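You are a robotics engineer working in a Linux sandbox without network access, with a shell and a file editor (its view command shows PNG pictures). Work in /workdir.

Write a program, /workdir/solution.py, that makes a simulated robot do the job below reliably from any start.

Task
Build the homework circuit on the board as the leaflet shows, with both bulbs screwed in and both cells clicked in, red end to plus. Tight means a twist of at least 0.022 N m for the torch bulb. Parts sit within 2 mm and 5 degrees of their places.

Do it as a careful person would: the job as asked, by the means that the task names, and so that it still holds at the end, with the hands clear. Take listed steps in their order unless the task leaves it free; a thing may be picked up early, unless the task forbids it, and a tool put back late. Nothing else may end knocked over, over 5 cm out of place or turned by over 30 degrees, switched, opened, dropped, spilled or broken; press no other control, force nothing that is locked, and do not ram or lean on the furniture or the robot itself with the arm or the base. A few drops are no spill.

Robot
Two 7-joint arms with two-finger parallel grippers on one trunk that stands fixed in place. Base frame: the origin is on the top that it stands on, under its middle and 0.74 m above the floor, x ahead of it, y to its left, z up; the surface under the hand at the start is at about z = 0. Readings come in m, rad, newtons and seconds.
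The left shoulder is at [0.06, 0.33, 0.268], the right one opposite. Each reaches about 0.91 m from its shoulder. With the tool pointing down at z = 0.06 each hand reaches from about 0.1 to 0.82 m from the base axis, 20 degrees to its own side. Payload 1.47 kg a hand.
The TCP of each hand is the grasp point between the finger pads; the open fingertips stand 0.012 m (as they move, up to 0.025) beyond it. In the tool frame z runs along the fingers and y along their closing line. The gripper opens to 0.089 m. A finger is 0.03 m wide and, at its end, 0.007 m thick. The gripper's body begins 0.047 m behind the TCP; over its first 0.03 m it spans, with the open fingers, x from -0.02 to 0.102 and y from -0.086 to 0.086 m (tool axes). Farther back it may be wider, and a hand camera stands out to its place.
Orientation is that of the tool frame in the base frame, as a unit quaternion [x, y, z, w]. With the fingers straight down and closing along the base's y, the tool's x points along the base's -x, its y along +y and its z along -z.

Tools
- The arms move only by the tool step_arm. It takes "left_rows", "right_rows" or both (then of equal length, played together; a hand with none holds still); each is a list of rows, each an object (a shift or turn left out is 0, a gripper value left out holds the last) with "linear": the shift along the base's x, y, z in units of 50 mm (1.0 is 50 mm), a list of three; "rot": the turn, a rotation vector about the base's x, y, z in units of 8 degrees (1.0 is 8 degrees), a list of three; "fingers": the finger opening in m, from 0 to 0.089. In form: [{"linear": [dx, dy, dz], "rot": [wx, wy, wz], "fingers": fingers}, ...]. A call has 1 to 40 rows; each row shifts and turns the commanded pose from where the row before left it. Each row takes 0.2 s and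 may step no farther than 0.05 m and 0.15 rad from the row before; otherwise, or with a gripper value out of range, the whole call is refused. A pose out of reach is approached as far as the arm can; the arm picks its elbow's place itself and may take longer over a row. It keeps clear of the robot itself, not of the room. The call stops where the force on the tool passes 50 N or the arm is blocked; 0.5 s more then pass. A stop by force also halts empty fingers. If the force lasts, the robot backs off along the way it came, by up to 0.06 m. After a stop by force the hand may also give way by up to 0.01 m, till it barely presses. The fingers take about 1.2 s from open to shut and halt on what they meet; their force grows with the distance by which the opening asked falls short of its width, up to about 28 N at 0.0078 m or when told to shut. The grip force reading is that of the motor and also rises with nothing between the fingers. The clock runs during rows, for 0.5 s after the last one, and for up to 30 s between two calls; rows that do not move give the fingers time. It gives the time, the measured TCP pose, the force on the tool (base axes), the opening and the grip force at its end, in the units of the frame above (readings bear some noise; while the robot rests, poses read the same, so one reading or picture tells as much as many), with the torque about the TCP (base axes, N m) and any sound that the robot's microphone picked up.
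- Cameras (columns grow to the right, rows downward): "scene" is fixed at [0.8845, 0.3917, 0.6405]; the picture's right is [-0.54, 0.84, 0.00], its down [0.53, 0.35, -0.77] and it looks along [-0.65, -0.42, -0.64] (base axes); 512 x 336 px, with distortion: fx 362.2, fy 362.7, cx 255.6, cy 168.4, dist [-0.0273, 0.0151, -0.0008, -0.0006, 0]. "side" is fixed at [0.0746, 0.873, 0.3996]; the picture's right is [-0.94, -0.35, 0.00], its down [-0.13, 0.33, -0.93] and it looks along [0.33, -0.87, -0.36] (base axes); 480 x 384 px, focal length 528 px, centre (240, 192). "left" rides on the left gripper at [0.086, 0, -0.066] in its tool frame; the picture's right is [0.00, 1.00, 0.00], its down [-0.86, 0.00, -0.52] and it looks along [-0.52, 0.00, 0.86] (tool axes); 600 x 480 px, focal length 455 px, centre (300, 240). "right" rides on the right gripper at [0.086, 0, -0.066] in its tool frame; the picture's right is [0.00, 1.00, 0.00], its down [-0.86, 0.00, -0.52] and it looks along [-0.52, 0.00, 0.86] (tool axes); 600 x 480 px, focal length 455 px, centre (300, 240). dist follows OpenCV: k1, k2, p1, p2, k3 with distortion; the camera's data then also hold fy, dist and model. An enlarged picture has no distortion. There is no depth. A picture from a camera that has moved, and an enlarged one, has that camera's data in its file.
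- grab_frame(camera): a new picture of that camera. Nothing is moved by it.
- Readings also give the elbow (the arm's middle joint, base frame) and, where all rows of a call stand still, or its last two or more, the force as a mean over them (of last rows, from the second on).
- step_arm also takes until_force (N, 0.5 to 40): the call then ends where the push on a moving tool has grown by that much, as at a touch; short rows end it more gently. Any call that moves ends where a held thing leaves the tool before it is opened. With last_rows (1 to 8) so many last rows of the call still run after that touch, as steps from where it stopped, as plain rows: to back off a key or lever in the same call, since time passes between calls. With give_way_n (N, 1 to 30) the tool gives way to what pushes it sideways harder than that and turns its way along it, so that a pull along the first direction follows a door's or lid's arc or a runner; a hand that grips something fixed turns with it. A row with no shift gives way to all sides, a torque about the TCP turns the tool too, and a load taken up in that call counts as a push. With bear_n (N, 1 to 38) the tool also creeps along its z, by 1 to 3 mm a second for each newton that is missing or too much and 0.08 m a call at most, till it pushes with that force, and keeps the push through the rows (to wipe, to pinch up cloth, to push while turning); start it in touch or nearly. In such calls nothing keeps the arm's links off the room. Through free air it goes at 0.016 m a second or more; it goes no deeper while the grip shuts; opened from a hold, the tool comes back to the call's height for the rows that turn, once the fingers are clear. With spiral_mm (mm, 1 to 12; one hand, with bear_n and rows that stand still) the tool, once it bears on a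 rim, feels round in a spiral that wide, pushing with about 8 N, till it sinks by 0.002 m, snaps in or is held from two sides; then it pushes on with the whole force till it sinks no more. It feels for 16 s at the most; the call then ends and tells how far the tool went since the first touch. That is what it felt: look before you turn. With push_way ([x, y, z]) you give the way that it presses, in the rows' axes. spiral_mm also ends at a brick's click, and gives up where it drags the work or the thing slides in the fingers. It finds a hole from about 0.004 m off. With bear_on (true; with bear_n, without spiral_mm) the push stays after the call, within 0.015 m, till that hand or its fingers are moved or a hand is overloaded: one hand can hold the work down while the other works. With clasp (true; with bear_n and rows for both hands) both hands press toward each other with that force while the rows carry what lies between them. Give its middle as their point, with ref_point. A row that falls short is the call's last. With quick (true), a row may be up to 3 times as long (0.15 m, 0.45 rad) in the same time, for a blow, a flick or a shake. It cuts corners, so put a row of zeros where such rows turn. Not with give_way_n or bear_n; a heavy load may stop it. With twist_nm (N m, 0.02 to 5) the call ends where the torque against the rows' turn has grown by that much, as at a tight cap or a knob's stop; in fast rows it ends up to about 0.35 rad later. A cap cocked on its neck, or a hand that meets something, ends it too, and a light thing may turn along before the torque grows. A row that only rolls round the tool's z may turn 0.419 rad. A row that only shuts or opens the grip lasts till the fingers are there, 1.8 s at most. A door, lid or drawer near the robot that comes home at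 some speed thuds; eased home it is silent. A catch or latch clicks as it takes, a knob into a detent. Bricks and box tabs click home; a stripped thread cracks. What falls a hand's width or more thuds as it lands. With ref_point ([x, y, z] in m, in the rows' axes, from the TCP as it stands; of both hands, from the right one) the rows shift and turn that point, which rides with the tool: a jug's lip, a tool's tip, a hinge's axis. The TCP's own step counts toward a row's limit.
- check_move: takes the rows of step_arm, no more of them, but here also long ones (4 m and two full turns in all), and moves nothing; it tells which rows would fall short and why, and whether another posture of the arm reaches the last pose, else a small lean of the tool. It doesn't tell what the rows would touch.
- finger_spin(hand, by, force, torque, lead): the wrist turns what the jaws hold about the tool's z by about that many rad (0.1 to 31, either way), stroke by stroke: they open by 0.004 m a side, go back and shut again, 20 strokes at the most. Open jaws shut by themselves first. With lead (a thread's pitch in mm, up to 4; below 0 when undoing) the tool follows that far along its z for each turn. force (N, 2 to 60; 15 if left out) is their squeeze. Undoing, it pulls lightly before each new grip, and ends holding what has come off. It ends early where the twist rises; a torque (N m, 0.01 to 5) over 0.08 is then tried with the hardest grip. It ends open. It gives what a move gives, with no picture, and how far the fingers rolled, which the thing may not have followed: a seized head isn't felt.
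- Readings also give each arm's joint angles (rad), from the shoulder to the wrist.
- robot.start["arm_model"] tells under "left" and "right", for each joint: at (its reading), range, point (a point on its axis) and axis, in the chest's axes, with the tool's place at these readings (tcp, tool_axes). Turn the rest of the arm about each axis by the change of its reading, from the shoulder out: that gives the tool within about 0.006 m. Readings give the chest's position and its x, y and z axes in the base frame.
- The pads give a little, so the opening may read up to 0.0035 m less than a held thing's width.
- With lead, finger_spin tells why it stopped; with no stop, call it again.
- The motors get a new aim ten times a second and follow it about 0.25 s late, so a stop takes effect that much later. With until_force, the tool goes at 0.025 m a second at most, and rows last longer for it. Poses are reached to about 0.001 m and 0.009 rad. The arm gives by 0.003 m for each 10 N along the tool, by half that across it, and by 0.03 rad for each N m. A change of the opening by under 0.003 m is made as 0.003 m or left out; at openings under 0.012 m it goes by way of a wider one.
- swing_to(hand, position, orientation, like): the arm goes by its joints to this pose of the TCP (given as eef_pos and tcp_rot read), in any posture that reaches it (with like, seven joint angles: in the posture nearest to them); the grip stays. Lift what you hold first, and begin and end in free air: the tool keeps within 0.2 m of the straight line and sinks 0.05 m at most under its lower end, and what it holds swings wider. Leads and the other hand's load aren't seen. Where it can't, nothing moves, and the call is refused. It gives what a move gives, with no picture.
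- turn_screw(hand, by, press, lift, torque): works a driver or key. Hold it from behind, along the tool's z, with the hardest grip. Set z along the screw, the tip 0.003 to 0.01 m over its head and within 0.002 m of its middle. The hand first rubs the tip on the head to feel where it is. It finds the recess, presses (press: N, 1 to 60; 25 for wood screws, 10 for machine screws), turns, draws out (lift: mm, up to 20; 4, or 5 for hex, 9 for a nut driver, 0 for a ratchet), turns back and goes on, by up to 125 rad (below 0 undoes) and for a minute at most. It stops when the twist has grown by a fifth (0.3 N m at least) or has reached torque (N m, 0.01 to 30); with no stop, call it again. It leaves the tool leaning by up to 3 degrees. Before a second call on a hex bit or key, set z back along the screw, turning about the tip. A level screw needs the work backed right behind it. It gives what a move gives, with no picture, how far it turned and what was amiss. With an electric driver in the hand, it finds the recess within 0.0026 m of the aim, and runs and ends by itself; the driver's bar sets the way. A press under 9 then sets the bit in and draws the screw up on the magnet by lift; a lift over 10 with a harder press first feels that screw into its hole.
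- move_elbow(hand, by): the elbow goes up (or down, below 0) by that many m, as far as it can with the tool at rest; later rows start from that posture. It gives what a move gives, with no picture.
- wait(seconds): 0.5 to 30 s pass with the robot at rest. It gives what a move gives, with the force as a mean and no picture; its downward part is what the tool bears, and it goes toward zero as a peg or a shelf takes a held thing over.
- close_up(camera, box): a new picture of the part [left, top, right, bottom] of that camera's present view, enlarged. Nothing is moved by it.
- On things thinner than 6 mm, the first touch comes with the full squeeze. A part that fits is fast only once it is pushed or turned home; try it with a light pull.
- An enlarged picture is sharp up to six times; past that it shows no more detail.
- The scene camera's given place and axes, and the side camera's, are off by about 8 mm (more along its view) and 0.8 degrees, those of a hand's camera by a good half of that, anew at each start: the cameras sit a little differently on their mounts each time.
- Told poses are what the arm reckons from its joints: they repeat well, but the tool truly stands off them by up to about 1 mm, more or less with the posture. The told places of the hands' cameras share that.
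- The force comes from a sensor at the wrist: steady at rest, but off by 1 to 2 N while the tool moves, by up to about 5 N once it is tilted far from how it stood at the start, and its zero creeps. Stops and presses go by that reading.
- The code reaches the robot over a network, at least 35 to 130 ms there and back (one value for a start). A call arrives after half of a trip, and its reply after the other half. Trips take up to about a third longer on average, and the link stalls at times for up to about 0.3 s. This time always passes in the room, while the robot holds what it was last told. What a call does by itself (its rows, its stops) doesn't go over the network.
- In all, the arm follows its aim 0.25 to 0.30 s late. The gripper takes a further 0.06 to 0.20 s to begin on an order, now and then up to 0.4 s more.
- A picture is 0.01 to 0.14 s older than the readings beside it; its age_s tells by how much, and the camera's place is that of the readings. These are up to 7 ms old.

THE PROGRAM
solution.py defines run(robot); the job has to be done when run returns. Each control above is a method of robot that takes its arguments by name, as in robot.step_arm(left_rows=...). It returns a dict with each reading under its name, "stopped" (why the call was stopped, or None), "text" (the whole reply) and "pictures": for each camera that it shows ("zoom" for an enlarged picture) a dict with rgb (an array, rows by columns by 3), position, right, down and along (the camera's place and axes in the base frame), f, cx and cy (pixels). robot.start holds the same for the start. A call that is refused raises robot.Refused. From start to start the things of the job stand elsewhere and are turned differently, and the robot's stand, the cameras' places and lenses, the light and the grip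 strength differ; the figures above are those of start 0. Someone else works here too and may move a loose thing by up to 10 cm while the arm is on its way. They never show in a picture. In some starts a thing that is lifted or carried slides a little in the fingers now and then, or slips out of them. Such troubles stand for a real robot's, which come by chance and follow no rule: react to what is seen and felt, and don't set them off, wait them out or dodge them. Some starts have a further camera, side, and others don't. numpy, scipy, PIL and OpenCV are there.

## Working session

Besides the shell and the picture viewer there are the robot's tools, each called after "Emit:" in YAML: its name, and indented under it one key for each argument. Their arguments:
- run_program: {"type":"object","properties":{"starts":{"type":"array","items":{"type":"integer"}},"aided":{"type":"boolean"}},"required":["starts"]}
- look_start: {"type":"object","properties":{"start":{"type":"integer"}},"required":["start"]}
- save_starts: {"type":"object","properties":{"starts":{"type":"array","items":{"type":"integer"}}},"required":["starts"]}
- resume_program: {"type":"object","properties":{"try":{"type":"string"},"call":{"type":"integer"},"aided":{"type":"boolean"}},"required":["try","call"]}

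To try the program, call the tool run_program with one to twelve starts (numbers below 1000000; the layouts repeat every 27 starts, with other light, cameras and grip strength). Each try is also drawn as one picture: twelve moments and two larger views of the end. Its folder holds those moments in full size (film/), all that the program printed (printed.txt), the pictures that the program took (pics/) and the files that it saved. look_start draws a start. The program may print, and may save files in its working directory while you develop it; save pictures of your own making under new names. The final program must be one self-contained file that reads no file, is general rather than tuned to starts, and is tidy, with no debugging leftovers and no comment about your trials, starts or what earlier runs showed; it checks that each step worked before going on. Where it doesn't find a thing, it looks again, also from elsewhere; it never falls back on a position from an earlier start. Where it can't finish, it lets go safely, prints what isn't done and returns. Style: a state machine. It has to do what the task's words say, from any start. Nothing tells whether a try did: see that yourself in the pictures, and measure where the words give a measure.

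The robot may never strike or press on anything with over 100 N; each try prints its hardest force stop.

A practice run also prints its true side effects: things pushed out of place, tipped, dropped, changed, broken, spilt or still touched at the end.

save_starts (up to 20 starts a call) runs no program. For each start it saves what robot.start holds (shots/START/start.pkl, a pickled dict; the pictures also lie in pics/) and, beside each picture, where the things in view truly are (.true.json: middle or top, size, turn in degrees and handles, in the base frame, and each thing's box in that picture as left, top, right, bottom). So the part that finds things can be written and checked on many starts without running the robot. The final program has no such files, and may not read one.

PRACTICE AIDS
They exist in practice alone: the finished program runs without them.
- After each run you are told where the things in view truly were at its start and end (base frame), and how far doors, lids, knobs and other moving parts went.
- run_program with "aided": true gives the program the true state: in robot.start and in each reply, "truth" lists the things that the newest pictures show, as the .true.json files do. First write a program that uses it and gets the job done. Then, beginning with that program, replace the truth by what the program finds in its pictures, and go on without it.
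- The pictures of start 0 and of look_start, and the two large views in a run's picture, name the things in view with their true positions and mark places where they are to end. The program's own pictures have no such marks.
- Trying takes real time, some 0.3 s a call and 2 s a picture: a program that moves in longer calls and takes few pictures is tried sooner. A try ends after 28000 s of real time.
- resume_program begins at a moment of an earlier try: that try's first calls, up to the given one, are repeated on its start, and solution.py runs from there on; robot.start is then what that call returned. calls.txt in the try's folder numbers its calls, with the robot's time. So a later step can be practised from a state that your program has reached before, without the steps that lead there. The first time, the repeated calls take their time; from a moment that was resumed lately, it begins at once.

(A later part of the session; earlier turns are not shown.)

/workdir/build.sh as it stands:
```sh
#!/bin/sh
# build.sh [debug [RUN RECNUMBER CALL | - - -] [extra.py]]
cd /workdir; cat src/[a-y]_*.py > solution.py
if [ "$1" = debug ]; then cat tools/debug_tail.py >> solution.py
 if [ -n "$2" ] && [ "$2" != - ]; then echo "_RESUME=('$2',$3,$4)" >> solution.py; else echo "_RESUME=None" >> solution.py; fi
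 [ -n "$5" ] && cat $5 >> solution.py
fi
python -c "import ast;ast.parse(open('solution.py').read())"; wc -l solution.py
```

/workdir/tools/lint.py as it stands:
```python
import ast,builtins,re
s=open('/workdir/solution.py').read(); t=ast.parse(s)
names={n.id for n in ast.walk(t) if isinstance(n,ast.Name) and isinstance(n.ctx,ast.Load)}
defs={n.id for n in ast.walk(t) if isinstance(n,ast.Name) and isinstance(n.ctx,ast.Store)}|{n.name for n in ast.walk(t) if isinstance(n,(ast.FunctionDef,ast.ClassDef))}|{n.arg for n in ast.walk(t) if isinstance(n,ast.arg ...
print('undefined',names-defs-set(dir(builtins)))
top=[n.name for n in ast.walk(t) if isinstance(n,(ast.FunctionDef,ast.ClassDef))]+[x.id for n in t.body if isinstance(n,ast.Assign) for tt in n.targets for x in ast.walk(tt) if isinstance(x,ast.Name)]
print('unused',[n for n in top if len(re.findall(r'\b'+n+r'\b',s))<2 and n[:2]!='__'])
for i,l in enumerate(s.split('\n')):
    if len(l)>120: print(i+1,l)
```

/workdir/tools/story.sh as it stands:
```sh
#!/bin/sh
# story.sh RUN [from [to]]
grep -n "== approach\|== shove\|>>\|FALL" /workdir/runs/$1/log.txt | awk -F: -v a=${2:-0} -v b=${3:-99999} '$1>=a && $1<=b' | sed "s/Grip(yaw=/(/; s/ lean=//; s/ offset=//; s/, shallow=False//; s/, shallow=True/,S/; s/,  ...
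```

View /workdir/viz/a.png

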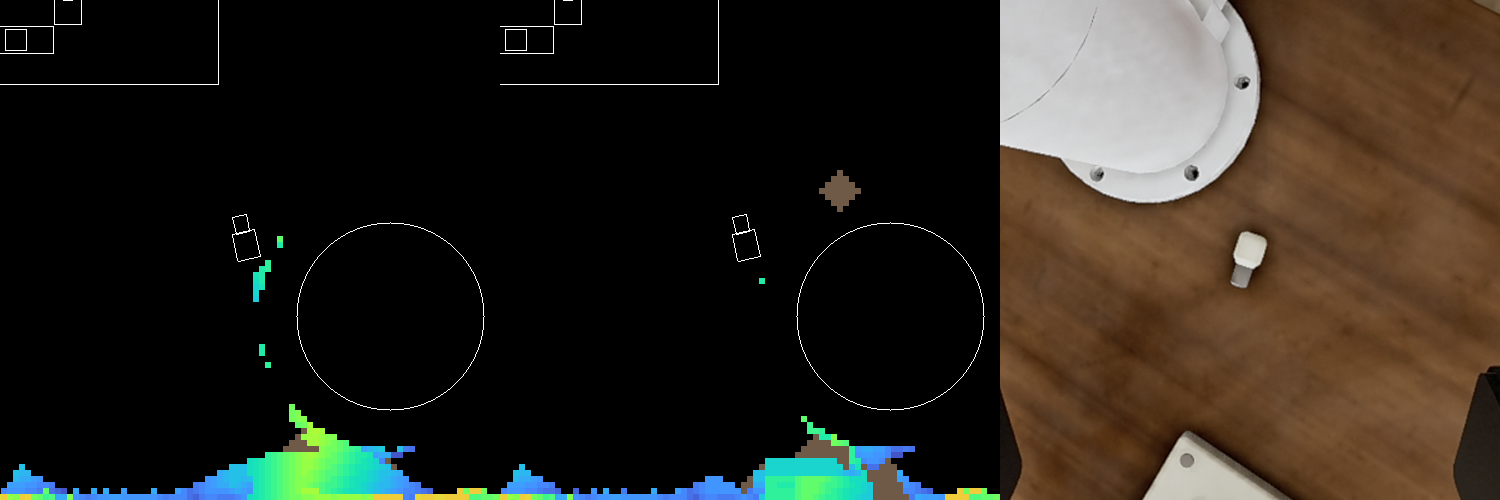

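```bash
cd /workdir; cat tools/x_slip.py; echo ------; cat tools/x_slip2.py; grep -h "held thing left" runs/0[34]*/log.txt | grep -v "^>>" | awk '{print $2,$3,$4,$5,$6,$7,$8}' | head -40
```

```text
# practice scenario: let parts fall while they are carried, and recover for real
_rng=None; _count=Counter()
def _carry(self,_old=Job.carry):
    global _rng
    _rng=_rng or np.random.default_rng(int(self.room.board[0,3]*1e7)%100000)
    kind=self.move.part.kind; arm=self.arm
    if self.misses==0 and self.setbacks<3 and sum(_count.values())<5 and _count[self.slot]==0 and _rng.random()<{'link':0.25}.get(kind,0.35):
        _count[self.slot]+=1
        nodes=arm.route(self.move.place.hover); s=min(_rng.uniform(0.3,1.15),1)*(len(nodes)-1); i=min(int(s),len(nodes)-2)
        arm.travel(nodes[i]+(nodes[i+1]-nodes[i])*(s-i))
        _spy.say('FALL',kind,np.round((arm.tool@self.hold)[:3,3],3))
        arm.set_fingers(arm.gap+0.012); arm.set_fingers(0.006)
        raise Trouble('forced fall')
    return _old(self)
_carry.__name__='carry'; Job.carry=_carry
import builtins as _b
def print(*a,**k):
    if 'file' in k: _b.print(*a,**k)
    else:
        _spy.say('>>',*a)
        if str(a[0]).startswith(('not ','giving','real')): _b.print(*a)
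def _choose(self,_old=Job.choose):
    return self.finish if _tm.time()-_spy.t0>3600 else _old(self)
_choose.__name__='choose'; Job.choose=_choose
------
# practice scenario: let parts fall while they are carried, and recover for real
_rng=None; _count=Counter()
def _carry(self,_old=Job.carry):
    global _rng
    _rng=_rng or np.random.default_rng(int(self.room.board[0,3]*1e7)%100000)
    kind=self.move.part.kind; arm=self.arm
    if self.misses==0 and self.setbacks<3 and _count[self.slot]<{'bulb':2,'cell':1}.get(kind,0) and _rng.random()<0.8:
        _count[self.slot]+=1
        nodes=arm.route(self.move.place.hover); s=min(_rng.uniform(0.15,1.1),1)*(len(nodes)-1); i=min(int(s),len(nodes)-2)
        arm.travel(nodes[i]+(nodes[i+1]-nodes[i])*(s-i))
        _spy.say('FALL',kind,np.round((arm.tool@self.hold)[:3,3],3))
        arm.set_fingers(arm.gap+0.012); arm.set_fingers(0.006)
        raise Trouble('forced fall')
    return _old(self)
_carry.__name__='carry'; Job.carry=_carry
import builtins as _b
def print(*a,**k):
    if 'file' in k: _b.print(*a,**k)
    else:
        _spy.say('>>',*a)
        if str(a[0]).startswith(('not ','giving','real')): _b.print(*a)
def _choose(self,_old=Job.choose):
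    return self.finish if _tm.time()-_spy.t0>4500 else _old(self)
_choose.__name__='choose'; Job.choose=_choose
swing_to r 0 [0.336, 0.2296, 0.0905] F
step_arm r 7 [0.154, 0.2232, 0.087] F
step_arm r 7 [0.1856, 0.237, 0.0845] F
step_arm r 7 [0.2955, 0.2791, 0.0851] F
swing_to r 0 [0.1757, 0.1304, 0.0861] F
swing_to l 0 [0.3475, 0.4138, 0.1018] F
swing_to r 0 [0.384, -0.049, 0.0956] F
swing_to r 0 [0.3684, 0.2169, 0.0959] F
swing_to r 0 [0.3144, 0.1941, 0.1002] F
swing_to l 0 [0.3848, -0.1516, 0.0971] F
swing_to l 0 [0.4245, -0.1268, 0.0909] F
step_arm r 7 [0.3805, -0.3309, 0.055] F
swing_to r 0 [0.4371, 0.1877, 0.1167] F
swing_to l 0 [0.3922, 0.0637, 0.0792] F
swing_to r 0 [0.2542, 0.0345, 0.0909] F
step_arm l 10 {'until_force': 4.0} [0.2796, -0.0139,
swing_to l 0 [0.3735, 0.2256, 0.0905] F
swing_to l 0 [0.3438, 0.0807, 0.0943] F
swing_to r 0 [0.3706, 0.234, 0.0938] F
swing_to l 0 [0.3468, 0.1477, 0.0974] F
swing_to r 0 [0.4485, 0.1306, 0.0828] F
step_arm l 7 [0.2594, -0.162, 0.0849] F
step_arm r 1 [0.3932, -0.3411, 0.0411] F
swing_to l 0 [0.4127, 0.1473, 0.0889] F
```

```bash
cd /workdir; for r in 017 023 025 027 029 034 037 038 039 041 042; do cat runs/${r}_*/printed.txt 2>/dev/null; done | grep "has slipped" | sort | uniq -c; ls -d runs/0{17,23,25,27,29,34,37,38,39,41,42}_* | wc -l; sed "s/sum(_count.values())<5/sum(_count.values())<6/; s/{'link':0.25}.get(kind,0.35)/{'link':0.3}.get(kind,0.5)/; s/>3600/>6000/" tools/x_slip.py > tools/x_slip3.py; ./build.sh debug - - - tools/x_slip3.py
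```

```text
      1 the bulb has slipped out of the fingers
      3 the holder has slipped out of the fingers
      8 the link has slipped out of the fingers
      6 the resistor has slipped out of the fingers
      3 the switch has slipped out of the fingers
116
2534 solution.py
```

Emit:
run_program:
  starts: [246071,422031,136480,728915,114747,418201,109430,262629,539434,768638]
  aided: true

```text
start 246071: the program ran to its end; ended at 2350 s after 1342 calls; force stops 0; side effects: none; picture: runs/043_start246071/film.png
truly, at the start (base frame, m): blue link middle [0.334, 0.212, 0.008], turned -95.0 degrees; blue link middle [0.26, 0.23, 0.008], turned 63.0 degrees; blue link middle [0.161, 0.085, 0.008], turned 120.0 degrees; blue link middle [0.124, 0.22, 0.008], turned -129.0 degrees; blue link middle [0.313, 0.319, 0.008], turned -30.0 degrees; red switch block middle [0.212, -0.167, 0.014], turned -10.0 degrees; green resistor block middle [0.453, 0.266, 0.011], turned 132.0 degrees; yellow bulb holder middle [0.295, -0.242, 0.013], turned -16.0 degrees; yellow bulb holder middle [0.159, -0.281, 0.013], turned -25.0 degrees; torch bulb middle [0.179, -0.02, 0.007], turned 138.0 degrees; red-tipped cell middle [0.302, -0.146, 0.007], turned 18.0 degrees; torch bulb middle [0.443, -0.311, 0.007], turned -157.0 degrees; red-tipped cell middle [0.272, -0.302, 0.007], turned 68.0 degrees; circuit leaflet middle [0.605, 0.1, 0.133], turned -92.0 degrees; wooden push knob middle [0.365, 0.425, 0.017], turned -90.0 degrees; bulb and cell rack middle [0.395, -0.223, 0.007], turned -90.0 degrees
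truly, at the end (base frame, m): blue link middle [0.315, -0.05, 0.02], turned -90.0 degrees; blue link middle [0.315, 0.09, 0.02], turned 90.0 degrees; blue link middle [0.28, 0.055, 0.02], turned 0.0 degrees; blue link middle [0.35, -0.085, 0.02], turned 0.0 degrees; blue link middle [0.35, 0.125, 0.02], turned 0.0 degrees; red switch block middle [0.385, -0.05, 0.026], turned -90.0 degrees; green resistor block middle [0.28, -0.015, 0.023], turned 0.0 degrees; yellow bulb holder middle [0.315, 0.02, 0.025], turned 91.0 degrees; yellow bulb holder middle [0.245, 0.02, 0.025], turned 89.0 degrees; torch bulb middle [0.315, 0.02, 0.043], turned 33.0 degrees; red-tipped cell middle [0.385, 0.09, 0.023], turned -90.0 degrees; torch bulb middle [0.245, 0.02, 0.043], turned 73.0 degrees; red-tipped cell middle [0.385, 0.02, 0.023], turned -90.0 degrees; steel barrel middle [0.245, 0.515, 0.045], turned -90.0 degrees
real 3073 s, 1342 calls, 215 pictures

start 422031: the program ran to its end; ended at 2405 s after 1237 calls; force stops 0; side effects: none; picture: runs/043_start422031/film.png
truly, at the start (base frame, m): blue link middle [0.396, 0.606, 0.008], turned -44.0 degrees; blue link middle [0.145, 0.546, 0.008], turned 79.0 degrees; blue link middle [0.144, 0.677, 0.008], turned 172.0 degrees; blue link middle [0.201, 0.602, 0.008], turned 47.0 degrees; blue link middle [0.146, 0.428, 0.008], turned -150.0 degrees; red switch block middle [0.251, 0.148, 0.014], turned 89.0 degrees; green resistor block middle [0.262, 0.67, 0.011], turned -23.0 degrees; yellow bulb holder middle [0.218, 0.014, 0.013], turned 155.0 degrees; yellow bulb holder middle [0.311, 0.103, 0.013], turned 45.0 degrees; torch bulb middle [0.434, 0.365, 0.007], turned -76.0 degrees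; red-tipped cell middle [0.376, 0.105, 0.007], turned 162.0 degrees; torch bulb middle [0.118, 0.162, 0.007], turned 103.0 degrees; red-tipped cell middle [0.174, 0.274, 0.007], turned -115.0 degrees; orange seal ring middle [0.228, 0.82, 0.004], turned -90.0 degrees; steel barrel middle [0.245, 0.915, 0.045], turned -90.0 degrees; rubber buffer middle [0.3, 0.825, 0.007], turned -90.0 degrees
truly, at the end (base frame, m): blue link middle [0.35, 0.525, 0.02], turned 0.0 degrees; blue link middle [0.348, 0.323, 0.02], turned 30.0 degrees; blue link middle [0.315, 0.35, 0.02], turned -90.0 degrees; blue link middle [0.316, 0.49, 0.02], turned -90.0 degrees; blue link middle [0.28, 0.455, 0.02], turned 180.0 degrees; red switch block middle [0.385, 0.35, 0.026], turned 90.0 degrees; green resistor block middle [0.28, 0.385, 0.023], turned 0.0 degrees; yellow bulb holder middle [0.315, 0.42, 0.025], turned -90.0 degrees; yellow bulb holder middle [0.245, 0.42, 0.025], turned 90.0 degrees; torch bulb middle [0.434, 0.365, 0.007], turned -76.0 degrees; red-tipped cell middle [0.375, 0.103, 0.007], turned 162.0 degrees; torch bulb middle [0.118, 0.162, 0.007], turned 103.0 degrees; red-tipped cell middle [0.174, 0.274, 0.007], turned -115.0 degrees; orange seal ring middle [0.228, 0.82, 0.004], turned -90.0 degrees; steel barrel middle [0.245, 0.915, 0.045], turned -90.0 degrees; rubber buffer middle [0.3, 0.825, 0.007], turned -90.0 degrees
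giving up after too many setbacks in a row
not done: the link at (0.035, -0.105) on the board
not done: the cell at (0.070, 0.000) on the board
not done: the cell at (0.070, 0.070) on the board
not done: the bulb at (0.000, 0.000) on the board
not done: the bulb at (-0.070, 0.000) on the board
real 4360 s, 1237 calls, 247 pictures

start 136480: the program ran to its end; ended at 2303 s after 1391 calls; force stops 0; side effects: none; picture: runs/043_start136480/film.png
truly, at the start (base frame, m): blue link middle [0.154, 0.007, 0.008], turned -116.0 degrees; blue link middle [0.168, 0.097, 0.008], turned -28.0 degrees; blue link middle [0.33, 0.338, 0.008], turned -127.0 degrees; blue link middle [0.467, 0.25, 0.008], turned 163.0 degrees; blue link middle [0.288, 0.236, 0.008], turned 99.0 degrees; red switch block middle [0.233, -0.343, 0.014], turned 152.0 degrees; green resistor block middle [0.109, 0.177, 0.011], turned -82.0 degrees; yellow bulb holder middle [0.081, -0.042, 0.013], turned -147.0 degrees; yellow bulb holder middle [0.292, -0.335, 0.013], turned 69.0 degrees; torch bulb middle [0.485, -0.268, 0.007], turned 139.0 degrees; red-tipped cell middle [0.265, -0.169, 0.007], turned 102.0 degrees; torch bulb middle [0.12, -0.2, 0.007], turned -50.0 degrees; red-tipped cell middle [0.473, 0.049, 0.007], turned -70.0 degrees; bulb and cell rack middle [0.395, -0.223, 0.007], turned -90.0 degrees; circuit leaflet middle [0.613, 0.015, 0.133], turned -88.0 degrees; wooden push knob middle [0.365, 0.425, 0.017], turned -90.0 degrees
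truly, at the end (base frame, m): blue link middle [0.315, -0.05, 0.02], turned 89.0 degrees; blue link middle [0.35, 0.125, 0.02], turned 0.0 degrees; blue link middle [0.28, 0.055, 0.02], turned 0.0 degrees; blue link middle [0.315, 0.09, 0.02], turned 89.0 degrees; blue link middle [0.35, -0.085, 0.02], turned -179.0 degrees; red switch block middle [0.385, -0.05, 0.026], turned -90.0 degrees; green resistor block middle [0.28, -0.015, 0.023], turned 180.0 degrees; yellow bulb holder middle [0.245, 0.02, 0.025], turned -90.0 degrees; yellow bulb holder middle [0.315, 0.02, 0.025], turned 91.0 degrees; torch bulb middle [0.315, 0.02, 0.043], turned 11.0 degrees; red-tipped cell middle [0.385, 0.02, 0.023], turned -90.0 degrees; torch bulb middle [0.245, 0.02, 0.043], turned -91.0 degrees; red-tipped cell middle [0.385, 0.09, 0.023], turned -90.0 degrees; steel barrel middle [0.245, 0.515, 0.045], turned -90.0 degrees
real 2282 s, 1389 calls, 220 pictures

start 728915: the program ran to its end; ended at 4332 s after 2443 calls; force stops 0; side effects: wj bulb0 on the floor; picture: runs/043_start728915/film.png
truly, at the start (base frame, m): blue link middle [0.13, -0.039, 0.008], turned -20.0 degrees; blue link middle [0.562, 0.223, 0.008], turned -123.0 degrees; blue link middle [0.236, 0.137, 0.008], turned -179.0 degrees; blue link middle [0.264, 0.247, 0.008], turned -14.0 degrees; blue link middle [0.493, 0.185, 0.008], turned -36.0 degrees; red switch block middle [0.299, -0.278, 0.014], turned 119.0 degrees; green resistor block middle [0.165, 0.185, 0.011], turned -127.0 degrees; yellow bulb holder middle [0.113, -0.116, 0.013], turned -17.0 degrees; yellow bulb holder middle [0.162, -0.229, 0.013], turned -64.0 degrees; torch bulb middle [0.433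, -0.146, 0.007], turned -36.0 degrees; red-tipped cell middle [0.309, -0.408, 0.007], turned 89.0 degrees; torch bulb middle [0.239, -0.392, 0.007], turned 6.0 degrees; red-tipped cell middle [0.437, -0.254, 0.009], turned 116.0 degrees; circuit leaflet middle [0.592, -0.143, 0.133], turned -93.0 degrees; wooden push knob middle [0.365, 0.325, 0.017], turned -90.0 degrees; bulb and cell rack middle [0.404, -0.331, 0.007], turned -91.0 degrees
truly, at the end (base frame, m): blue link middle [0.35, -0.185, 0.02], turned 0.0 degrees; blue link middle [0.315, -0.01, 0.02], turned 90.0 degrees; blue link middle [0.28, -0.045, 0.02], turned -180.0 degrees; blue link middle [0.315, -0.15, 0.02], turned 90.0 degrees; blue link middle [0.35, 0.025, 0.02], turned -180.0 degrees; red switch block middle [0.385, -0.15, 0.026], turned -90.0 degrees; green resistor block middle [0.28, -0.115, 0.023], turned 0.0 degrees; yellow bulb holder middle [0.315, -0.08, 0.025], turned -90.0 degrees; yellow bulb holder middle [0.245, -0.08, 0.025], turned 90.0 degrees; torch bulb middle [0.282, -0.252, -0.725], turned -118.0 degrees; red-tipped cell middle [0.385, -0.08, 0.023], turned -90.0 degrees; torch bulb middle [0.315, -0.08, 0.043], turned 9.0 degrees; red-tipped cell middle [0.385, -0.01, 0.023], turned -90.0 degrees; red crossbar middle [0.212, 0.77, 0.007], turned -90.0 degrees; pillar block middle [0.325, 0.722, 0.013], turned 0.0 degrees; white filling horn middle [0.311, 0.807, 0.013], turned -90.0 degrees
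not found: bulb
not found: bulb
not done: the bulb at (-0.070, 0.000) on the board
real 6081 s, 2443 calls, 512 pictures

start 114747: the program ran to its end; ended at 2322 s after 1315 calls; force stops 0; side effects: none; picture: runs/043_start114747/film.png
truly, at the start (base frame, m): blue link middle [0.37, 0.249, 0.008], turned -39.0 degrees; blue link middle [0.417, 0.34, 0.008], turned 18.0 degrees; blue link middle [0.191, 0.256, 0.008], turned -76.0 degrees; blue link middle [0.142, 0.046, 0.008], turned 83.0 degrees; blue link middle [0.396, 0.183, 0.008], turned -54.0 degrees; red switch block middle [0.116, -0.227, 0.014], turned -120.0 degrees; green resistor block middle [0.143, 0.188, 0.011], turned -176.0 degrees; yellow bulb holder middle [0.261, -0.372, 0.013], turned 72.0 degrees; yellow bulb holder middle [0.301, -0.218, 0.013], turned 135.0 degrees; torch bulb middle [0.433, -0.099, 0.007], turned 163.0 degrees; red-tipped cell middle [0.133, -0.077, 0.007], turned 125.0 degrees; torch bulb middle [0.519, -0.195, 0.007], turned 15.0 degrees; red-tipped cell middle [0.212, -0.248, 0.007], turned -167.0 degrees; circuit leaflet middle [0.559, 0.104, 0.133], turned -89.0 degrees; bulb and cell rack middle [0.395, -0.223, 0.007], turned -90.0 degrees; wooden push knob middle [0.365, 0.425, 0.017], turned -90.0 degrees
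truly, at the end (base frame, m): blue link middle [0.35, 0.125, 0.02], turned 0.0 degrees; blue link middle [0.28, 0.055, 0.02], turned 0.0 degrees; blue link middle [0.35, -0.085, 0.02], turned 0.0 degrees; blue link middle [0.315, 0.09, 0.02], turned 90.0 degrees; blue link middle [0.315, -0.05, 0.02], turned 90.0 degrees; red switch block middle [0.385, -0.05, 0.026], turned -91.0 degrees; green resistor block middle [0.28, -0.015, 0.023], turned -180.0 degrees; yellow bulb holder middle [0.245, 0.02, 0.025], turned -89.0 degrees; yellow bulb holder middle [0.315, 0.02, 0.025], turned 91.0 degrees; torch bulb middle [0.245, 0.02, 0.043], turned -113.0 degrees; red-tipped cell middle [0.385, 0.02, 0.023], turned -90.0 degrees; torch bulb middle [0.315, 0.02, 0.043], turned 172.0 degrees; red-tipped cell middle [0.385, 0.09, 0.023], turned -90.0 degrees; steel barrel middle [0.245, 0.515, 0.045], turned -90.0 degrees; red crossbar middle [0.212, 0.87, 0.007], turned -90.0 degrees
real 2589 s, 1314 calls, 209 pictures

start 418201: the program ran to its end; ended at 1714 s after 1020 calls; force stops 0; side effects: none; picture: runs/043_start418201/film.png
truly, at the start (base frame, m): blue link middle [0.268, 0.116, 0.008], turned -153.0 degrees; blue link middle [0.051, 0.166, 0.008], turned 75.0 degrees; blue link middle [0.223, 0.19, 0.008], turned 169.0 degrees; blue link middle [0.166, 0.075, 0.008], turned 157.0 degrees; blue link middle [0.132, -0.013, 0.008], turned 46.0 degrees; red switch block middle [0.158, -0.246, 0.014], turned -23.0 degrees; green resistor block middle [0.455, 0.164, 0.011], turned 104.0 degrees; yellow bulb holder middle [0.147, -0.44, 0.013], turned 4.0 degrees; yellow bulb holder middle [0.233, -0.361, 0.013], turned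 168.0 degrees; torch bulb middle [0.304, -0.425, 0.007], turned -129.0 degrees; red-tipped cell middle [0.351, -0.24, 0.007], turned -62.0 degrees; torch bulb middle [0.439, -0.115, 0.007], turned -80.0 degrees; red-tipped cell middle [0.186, -0.317, 0.007], turned 160.0 degrees; bulb and cell rack middle [0.395, -0.323, 0.007], turned -90.0 degrees; circuit leaflet middle [0.589, -0.104, 0.133], turned -91.0 degrees; white plug middle [0.559, -0.49, 0.005], turned 0.0 degrees
truly, at the end (base frame, m): blue link middle [0.35, 0.025, 0.02], turned 0.0 degrees; blue link middle [0.35, -0.185, 0.02], turned 0.0 degrees; blue link middle [0.315, -0.15, 0.02], turned -90.0 degrees; blue link middle [0.315, -0.01, 0.02], turned -90.0 degrees; blue link middle [0.28, -0.045, 0.02], turned 0.0 degrees; red switch block middle [0.385, -0.15, 0.026], turned 90.0 degrees; green resistor block middle [0.28, -0.115, 0.023], turned 0.0 degrees; yellow bulb holder middle [0.315, -0.08, 0.025], turned 89.0 degrees; yellow bulb holder middle [0.245, -0.08, 0.025], turned -91.0 degrees; torch bulb middle [0.245, -0.08, 0.043], turned 110.0 degrees; red-tipped cell middle [0.385, -0.08, 0.023], turned -90.0 degrees; torch bulb middle [0.315, -0.08, 0.043], turned 11.0 degrees; red-tipped cell middle [0.385, -0.01, 0.023], turned -90.0 degrees; red crossbar middle [0.212, 0.77, 0.007], turned -90.0 degrees; pillar block middle [0.325, 0.722, 0.013], turned 0.0 degrees; white filling horn middle [0.311, 0.807, 0.013], turned -90.0 degrees
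real 1752 s, 1020 calls, 156 pictures

start 109430: the program ran to its end; ended at 1790 s after 1094 calls; force stops 0; side effects: none; picture: runs/043_start109430/film.png
truly, at the start (base frame, m): blue link middle [0.129, 0.13, 0.008], turned 22.0 degrees; blue link middle [0.419, 0.263, 0.008], turned -75.0 degrees; blue link middle [0.237, 0.295, 0.008], turned -14.0 degrees; blue link middle [0.293, 0.232, 0.008], turned -41.0 degrees; blue link middle [0.348, 0.239, 0.008], turned 75.0 degrees; red switch block middle [0.08, -0.197, 0.014], turned 90.0 degrees; green resistor block middle [0.397, 0.366, 0.011], turned 143.0 degrees; yellow bulb holder middle [0.286, -0.216, 0.013], turned -46.0 degrees; yellow bulb holder middle [0.308, -0.143, 0.013], turned -114.0 degrees; torch bulb middle [0.115, -0.051, 0.007], turned 142.0 degrees; red-tipped cell middle [0.122, -0.004, 0.007], turned -139.0 degrees; torch bulb middle [0.246, -0.158, 0.007], turned 50.0 degrees; red-tipped cell middle [0.523, -0.255, 0.007], turned -115.0 degrees; circuit leaflet middle [0.593, 0.052, 0.133], turned -99.0 degrees; wooden push knob middle [0.365, 0.425, 0.017], turned -90.0 degrees; bulb and cell rack middle [0.395, -0.223, 0.007], turned -90.0 degrees
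truly, at the end (base frame, m): blue link middle [0.28, 0.055, 0.02], turned 0.0 degrees; blue link middle [0.315, 0.09, 0.02], turned -90.0 degrees; blue link middle [0.315, -0.05, 0.02], turned 90.0 degrees; blue link middle [0.35, 0.125, 0.02], turned -1.0 degrees; blue link middle [0.35, -0.085, 0.02], turned 180.0 degrees; red switch block middle [0.385, -0.05, 0.026], turned -90.0 degrees; green resistor block middle [0.28, -0.016, 0.023], turned 0.0 degrees; yellow bulb holder middle [0.245, 0.02, 0.025], turned -90.0 degrees; yellow bulb holder middle [0.315, 0.02, 0.025], turned -89.0 degrees; torch bulb middle [0.315, 0.02, 0.043], turned 32.0 degrees; red-tipped cell middle [0.385, 0.02, 0.023], turned -90.0 degrees; torch bulb middle [0.245, 0.02, 0.043], turned -126.0 degrees; red-tipped cell middle [0.385, 0.09, 0.023], turned -90.0 degrees; steel barrel middle [0.245, 0.515, 0.045], turned -90.0 degrees
real 1783 s, 1093 calls, 169 pictures

start 262629: the program ran to its end; ended at 2071 s after 1249 calls; force stops 0; side effects: none; picture: runs/043_start262629/film.png
truly, at the start (base frame, m): blue link middle [0.18, 0.007, 0.008], turned -61.0 degrees; blue link middle [0.042, 0.211, 0.008], turned 93.0 degrees; blue link middle [0.201, 0.198, 0.008], turned 33.0 degrees; blue link middle [0.301, 0.331, 0.008], turned -48.0 degrees; blue link middle [0.118, 0.219, 0.008], turned -60.0 degrees; red switch block middle [0.221, -0.195, 0.014], turned 41.0 degrees; green resistor block middle [0.441, 0.348, 0.011], turned -178.0 degrees; yellow bulb holder middle [0.183, -0.261, 0.013], turned 175.0 degrees; yellow bulb holder middle [0.444, -0.121, 0.013], turned 27.0 degrees; torch bulb middle [0.475, -0.297, 0.007], turned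 -112.0 degrees; red-tipped cell middle [0.122, -0.102, 0.007], turned 180.0 degrees; torch bulb middle [0.477, -0.138, 0.008], turned -158.0 degrees; red-tipped cell middle [0.191, -0.071, 0.007], turned -132.0 degrees; circuit leaflet middle [0.603, 0.043, 0.133], turned -90.0 degrees; bulb and cell rack middle [0.388, -0.247, 0.007], turned -82.0 degrees; wooden push knob middle [0.365, 0.425, 0.017], turned -90.0 degrees
truly, at the end (base frame, m): blue link middle [0.35, 0.125, 0.02], turned 180.0 degrees; blue link middle [0.28, 0.055, 0.02], turned 180.0 degrees; blue link middle [0.315, 0.09, 0.02], turned 90.0 degrees; blue link middle [0.35, -0.085, 0.02], turned 0.0 degrees; blue link middle [0.315, -0.05, 0.02], turned 90.0 degrees; red switch block middle [0.385, -0.05, 0.026], turned 90.0 degrees; green resistor block middle [0.28, -0.015, 0.023], turned -180.0 degrees; yellow bulb holder middle [0.245, 0.02, 0.025], turned -90.0 degrees; yellow bulb holder middle [0.315, 0.019, 0.025], turned 89.0 degrees; torch bulb middle [0.315, 0.019, 0.043], turned 26.0 degrees; red-tipped cell middle [0.385, 0.09, 0.023], turned -90.0 degrees; torch bulb middle [0.245, 0.02, 0.043], turned 110.0 degrees; red-tipped cell middle [0.385, 0.02, 0.023], turned -90.0 degrees; steel barrel middle [0.245, 0.515, 0.045], turned -90.0 degrees
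real 2122 s, 1249 calls, 195 pictures

start 539434: the program ran to its end; ended at 2568 s after 1385 calls; force stops 0; side effects: none; picture: runs/043_start539434/film.png
truly, at the start (base frame, m): blue link middle [0.285, 0.689, 0.008], turned 175.0 degrees; blue link middle [0.327, 0.753, 0.008], turned 59.0 degrees; blue link middle [0.286, 0.634, 0.008], turned 173.0 degrees; blue link middle [0.365, 0.632, 0.008], turned 166.0 degrees; blue link middle [0.144, 0.572, 0.008], turned -48.0 degrees; red switch block middle [0.185, 0.447, 0.014], turned -115.0 degrees; green resistor block middle [0.252, 0.589, 0.011], turned 15.0 degrees; yellow bulb holder middle [0.157, 0.347, 0.013], turned 81.0 degrees; yellow bulb holder middle [0.244, 0.055, 0.013], turned 110.0 degrees; torch bulb middle [0.086, 0.135, 0.007], turned -134.0 degrees; red-tipped cell middle [0.324, 0.021, 0.007], turned -106.0 degrees; torch bulb middle [0.228, 0.117, 0.007], turned -109.0 degrees; red-tipped cell middle [0.251, 0.214, 0.007], turned 111.0 degrees; white plug middle [0.559, 0.01, 0.005], turned 0.0 degrees; orange seal ring middle [0.228, 0.82, 0.004], turned -90.0 degrees; bulb and cell rack middle [0.395, 0.177, 0.007], turned -90.0 degrees
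truly, at the end (base frame, m): blue link middle [0.28, 0.455, 0.02], turned 180.0 degrees; blue link middle [0.351, 0.525, 0.02], turned 0.0 degrees; blue link middle [0.315, 0.35, 0.02], turned -90.0 degrees; blue link middle [0.315, 0.489, 0.02], turned 90.0 degrees; blue link middle [0.35, 0.315, 0.02], turned 0.0 degrees; red switch block middle [0.385, 0.349, 0.026], turned 90.0 degrees; green resistor block middle [0.28, 0.385, 0.023], turned 1.0 degrees; yellow bulb holder middle [0.245, 0.42, 0.025], turned 91.0 degrees; yellow bulb holder middle [0.315, 0.42, 0.025], turned 90.0 degrees; torch bulb middle [0.245, 0.42, 0.043], turned -140.0 degrees; red-tipped cell middle [0.386, 0.42, 0.023], turned -90.0 degrees; torch bulb middle [0.315, 0.42, 0.043], turned 52.0 degrees; red-tipped cell middle [0.385, 0.49, 0.023], turned -90.0 degrees; orange seal ring middle [0.228, 0.82, 0.004], turned -90.0 degrees; steel barrel middle [0.245, 0.915, 0.045], turned -90.0 degrees; rubber buffer middle [0.3, 0.825, 0.007], turned -90.0 degrees
not found: bulb
real 3946 s, 1385 calls, 282 pictures

start 768638: the program ran to its end; ended at 3366 s after 1882 calls; force stops 0; side effects: none; picture: runs/043_start768638/film.png
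truly, at the start (base frame, m): blue link middle [0.11, 0.207, 0.008], turned 60.0 degrees; blue link middle [0.453, 0.194, 0.008], turned 77.0 degrees; blue link middle [0.146, 0.031, 0.008], turned 177.0 degrees; blue link middle [0.017, 0.223, 0.008], turned 95.0 degrees; blue link middle [0.209, 0.213, 0.008], turned -171.0 degrees; red switch block middle [0.557, -0.281, 0.014], turned 85.0 degrees; green resistor block middle [0.387, 0.232, 0.011], turned 112.0 degrees; yellow bulb holder middle [0.26, -0.346, 0.013], turned -160.0 degrees; yellow bulb holder middle [0.154, -0.253, 0.013], turned -44.0 degrees; torch bulb middle [0.461, 0.087, 0.007], turned -39.0 degrees; red-tipped cell middle [0.308, -0.187, 0.007], turned 90.0 degrees; torch bulb middle [0.296, -0.246, 0.007], turned -96.0 degrees; red-tipped cell middle [0.173, -0.142, 0.007], turned 151.0 degrees; circuit leaflet middle [0.601, -0.023, 0.133], turned -88.0 degrees; wooden push knob middle [0.365, 0.425, 0.017], turned -90.0 degrees; rubber buffer middle [0.3, 0.425, 0.007], turned -90.0 degrees
truly, at the end (base frame, m): blue link middle [0.315, -0.051, 0.02], turned -89.0 degrees; blue link middle [0.315, 0.09, 0.02], turned -90.0 degrees; blue link middle [0.35, 0.125, 0.02], turned -180.0 degrees; blue link middle [0.35, -0.085, 0.02], turned 180.0 degrees; blue link middle [0.28, 0.055, 0.02], turned -180.0 degrees; red switch block middle [0.385, -0.05, 0.026], turned 90.0 degrees; green resistor block middle [0.28, -0.015, 0.023], turned 0.0 degrees; yellow bulb holder middle [0.315, 0.02, 0.025], turned 89.0 degrees; yellow bulb holder middle [0.245, 0.02, 0.025], turned -89.0 degrees; torch bulb middle [0.245, 0.02, 0.043], turned -174.0 degrees; red-tipped cell middle [0.385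, 0.02, 0.023], turned -90.0 degrees; torch bulb middle [0.315, 0.02, 0.043], turned 29.0 degrees; red-tipped cell middle [0.385, 0.09, 0.023], turned -90.0 degrees; steel barrel middle [0.245, 0.515, 0.045], turned -90.0 degrees; red crossbar middle [0.212, 0.87, 0.007], turned -90.0 degrees; pillar block middle [0.325, 0.822, 0.013], turned 0.0 degrees
not found: bulb
real 4316 s, 1882 calls, 341 pictures
```

```bash
cd /workdir && ls && cat build.sh && wc -l src/* && ls runs 2>/dev/null | tail -30
```

```text
build.sh
pics
runs
shots
solution.py
src
start0
tools
viz
#!/bin/sh
# build.sh [debug [RUN RECNUMBER CALL | - - -] [extra.py]]
cd /workdir; cat src/[a-y]_*.py > solution.py
if [ "$1" = debug ]; then cat tools/debug_tail.py >> solution.py
 if [ -n "$2" ] && [ "$2" != - ]; then echo "_RESUME=('$2',$3,$4)" >> solution.py; else echo "_RESUME=None" >> solution.py; fi
 [ -n "$5" ] && cat $5 >> solution.py
fi
python -c "import ast;ast.parse(open('solution.py').read())"; wc -l solution.py
   101 src/a_frames.py
   188 src/b_things.py
   174 src/c_kinematics.py
   133 src/d_views.py
   166 src/e_fit.py
   254 src/f_find.py
   174 src/g_room.py
   256 src/h_arm.py
   328 src/i_plan.py
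    82 src/i_shove.py
   172 src/j_scout.py
   380 src/k_job.py
  2408 total
041_start155173
041_start193542
041_start293923
041_start56791
041_start599994
041_start674062
041_start725627
041_start975218
042_start131590
042_start150621
042_start179076
042_start187505
042_start406900
042_start452860
042_start725627
042_start766949
042_start778185
042_start794326
042_start924894
042_start93350
043_start109430
043_start114747
043_start136480
043_start246071
043_start262629
043_start418201
043_start422031
043_start539434
043_start728915
043_start768638
```

```bash
cd /workdir && ./build.sh && python tools/lint.py; tools/story.sh 043_start422031 | tail -80
```

```text
2408 solution.py
undefined set()
unused []
47:switch l (0,0,0.0) slot cost 1.6 [0.253 0.148 0.008] 
59:FALL switch [0.361 0.271 0.073]
81:switch l (0,0,0.006) slot cost 1.2 [0.358 0.256 0.01 ] 
116:resistor l (180,-15,0.0) slot cost 1.9 [0.264 0.67 0.008] 
154:holder l (0,0,0.0) slot cost 1.4 [0.219 0.014 0.008] 
189:holder l (0,-30,0.0) slot cost 2.3 [0.312 0.102 0.008] 
201:FALL holder [0.246 0.421 0.075]
224:holder l (180,36,-0.004,n) TABLE cost 3.6 [0.192 0.35 0.009] 
244:holder r (270,-12,-0.011,n) TABLE cost 2.2 [0.28 0.24 0.009] 
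278:holder l (0,30,0.0) slot cost 3.1 [0.228 0.224 0.008] 
313:link l (180,0,0.006) slot cost 1.1 [0.397 0.606 0.008] 
349:link l (180,0,0.0) slot cost 0.8 [0.146 0.678 0.008] 
361:FALL link [0.297 0.535 0.074]
383:link l (180,0,0.0) slot cost 1.0 [0.203 0.602 0.008] 
418:link l (180,-15,0.0) slot cost 2.0 [0.147 0.546 0.008] 
430:FALL link [0.208 0.519 0.068]
452:link l (180,-30,-0.006) slot cost 4.1 [0.147 0.428 0.008] 
487:link l (270,-12,-0.011,n) TABLE cost 2.0 [0.343 0.654 0.009] 
521:link l (180,0,0.0) slot cost 1.6 [0.333 0.605 0.008] 
557:link l (270,-24,-0.007,n) TABLE cost 2.5 [0.136 0.549 0.008] 
590:link l (90,-12,-0.011,n) TABLE cost 3.3 [0.193 0.581 0.009] 
623:link l (0,-30,0.0) slot cost 2.8 [0.171 0.527 0.008] 
635:FALL link [0.35 0.321 0.074]
657:== shove t=1365 link l PUSH [0.34 0.335 0.026] [ 0.012 -0.046 0. ] tool [0.341 0.371 0.042] [ 0.2 0.05 -0.98]
678:== shove t=1606 link l PUSH [0.344 0.328 0.02 ] [0.008 0.014 0. ] tool [0.339 0.291 0.042] [ 0.18 -0.1 -0.98]
699:== shove t=1851 link l PUSH [0.334 0.332 0.02 ] [0.017 0.01 0. ] tool [0.316 0.305 0.052] [ 0.1 -0.18 -0.98]
720:== shove t=2053 link l PUSH [0.334 0.332 0.02 ] [0.017 0.01 0. ] tool [0.316 0.306 0.051] [ 0.1 -0.18 -0.98]
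741:== shove t=2290 link right PUSH [0.334 0.332 0.02 ] [0.017 0.01 0. ] tool [0.315 0.307 0.053] [-0.29 0.51 -0.81]
761:>> there is no way yet to fill the link at (0.035, -0.105) on the board
767:>> there is no way yet to fill the link at (0.035, -0.105) on the board
773:>> there is no way yet to fill the link at (0.035, -0.105) on the board
790:>> there is no way yet to fill the link at (0.035, -0.105) on the board
796:>> there is no way yet to fill the link at (0.035, -0.105) on the board
813:>> there is no way yet to fill the link at (0.035, -0.105) on the board
819:>> there is no way yet to fill the link at (0.035, -0.105) on the board
836:>> there is no way yet to fill the link at (0.035, -0.105) on the board
842:>> there is no way yet to fill the link at (0.035, -0.105) on the board
859:>> there is no way yet to fill the link at (0.035, -0.105) on the board
865:>> there is no way yet to fill the link at (0.035, -0.105) on the board
882:>> there is no way yet to fill the link at (0.035, -0.105) on the board
888:>> there is no way yet to fill the link at (0.035, -0.105) on the board
904:>> giving up after too many setbacks in a row
911:>> real 4360 s, 1237 calls, 247 pictures
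```

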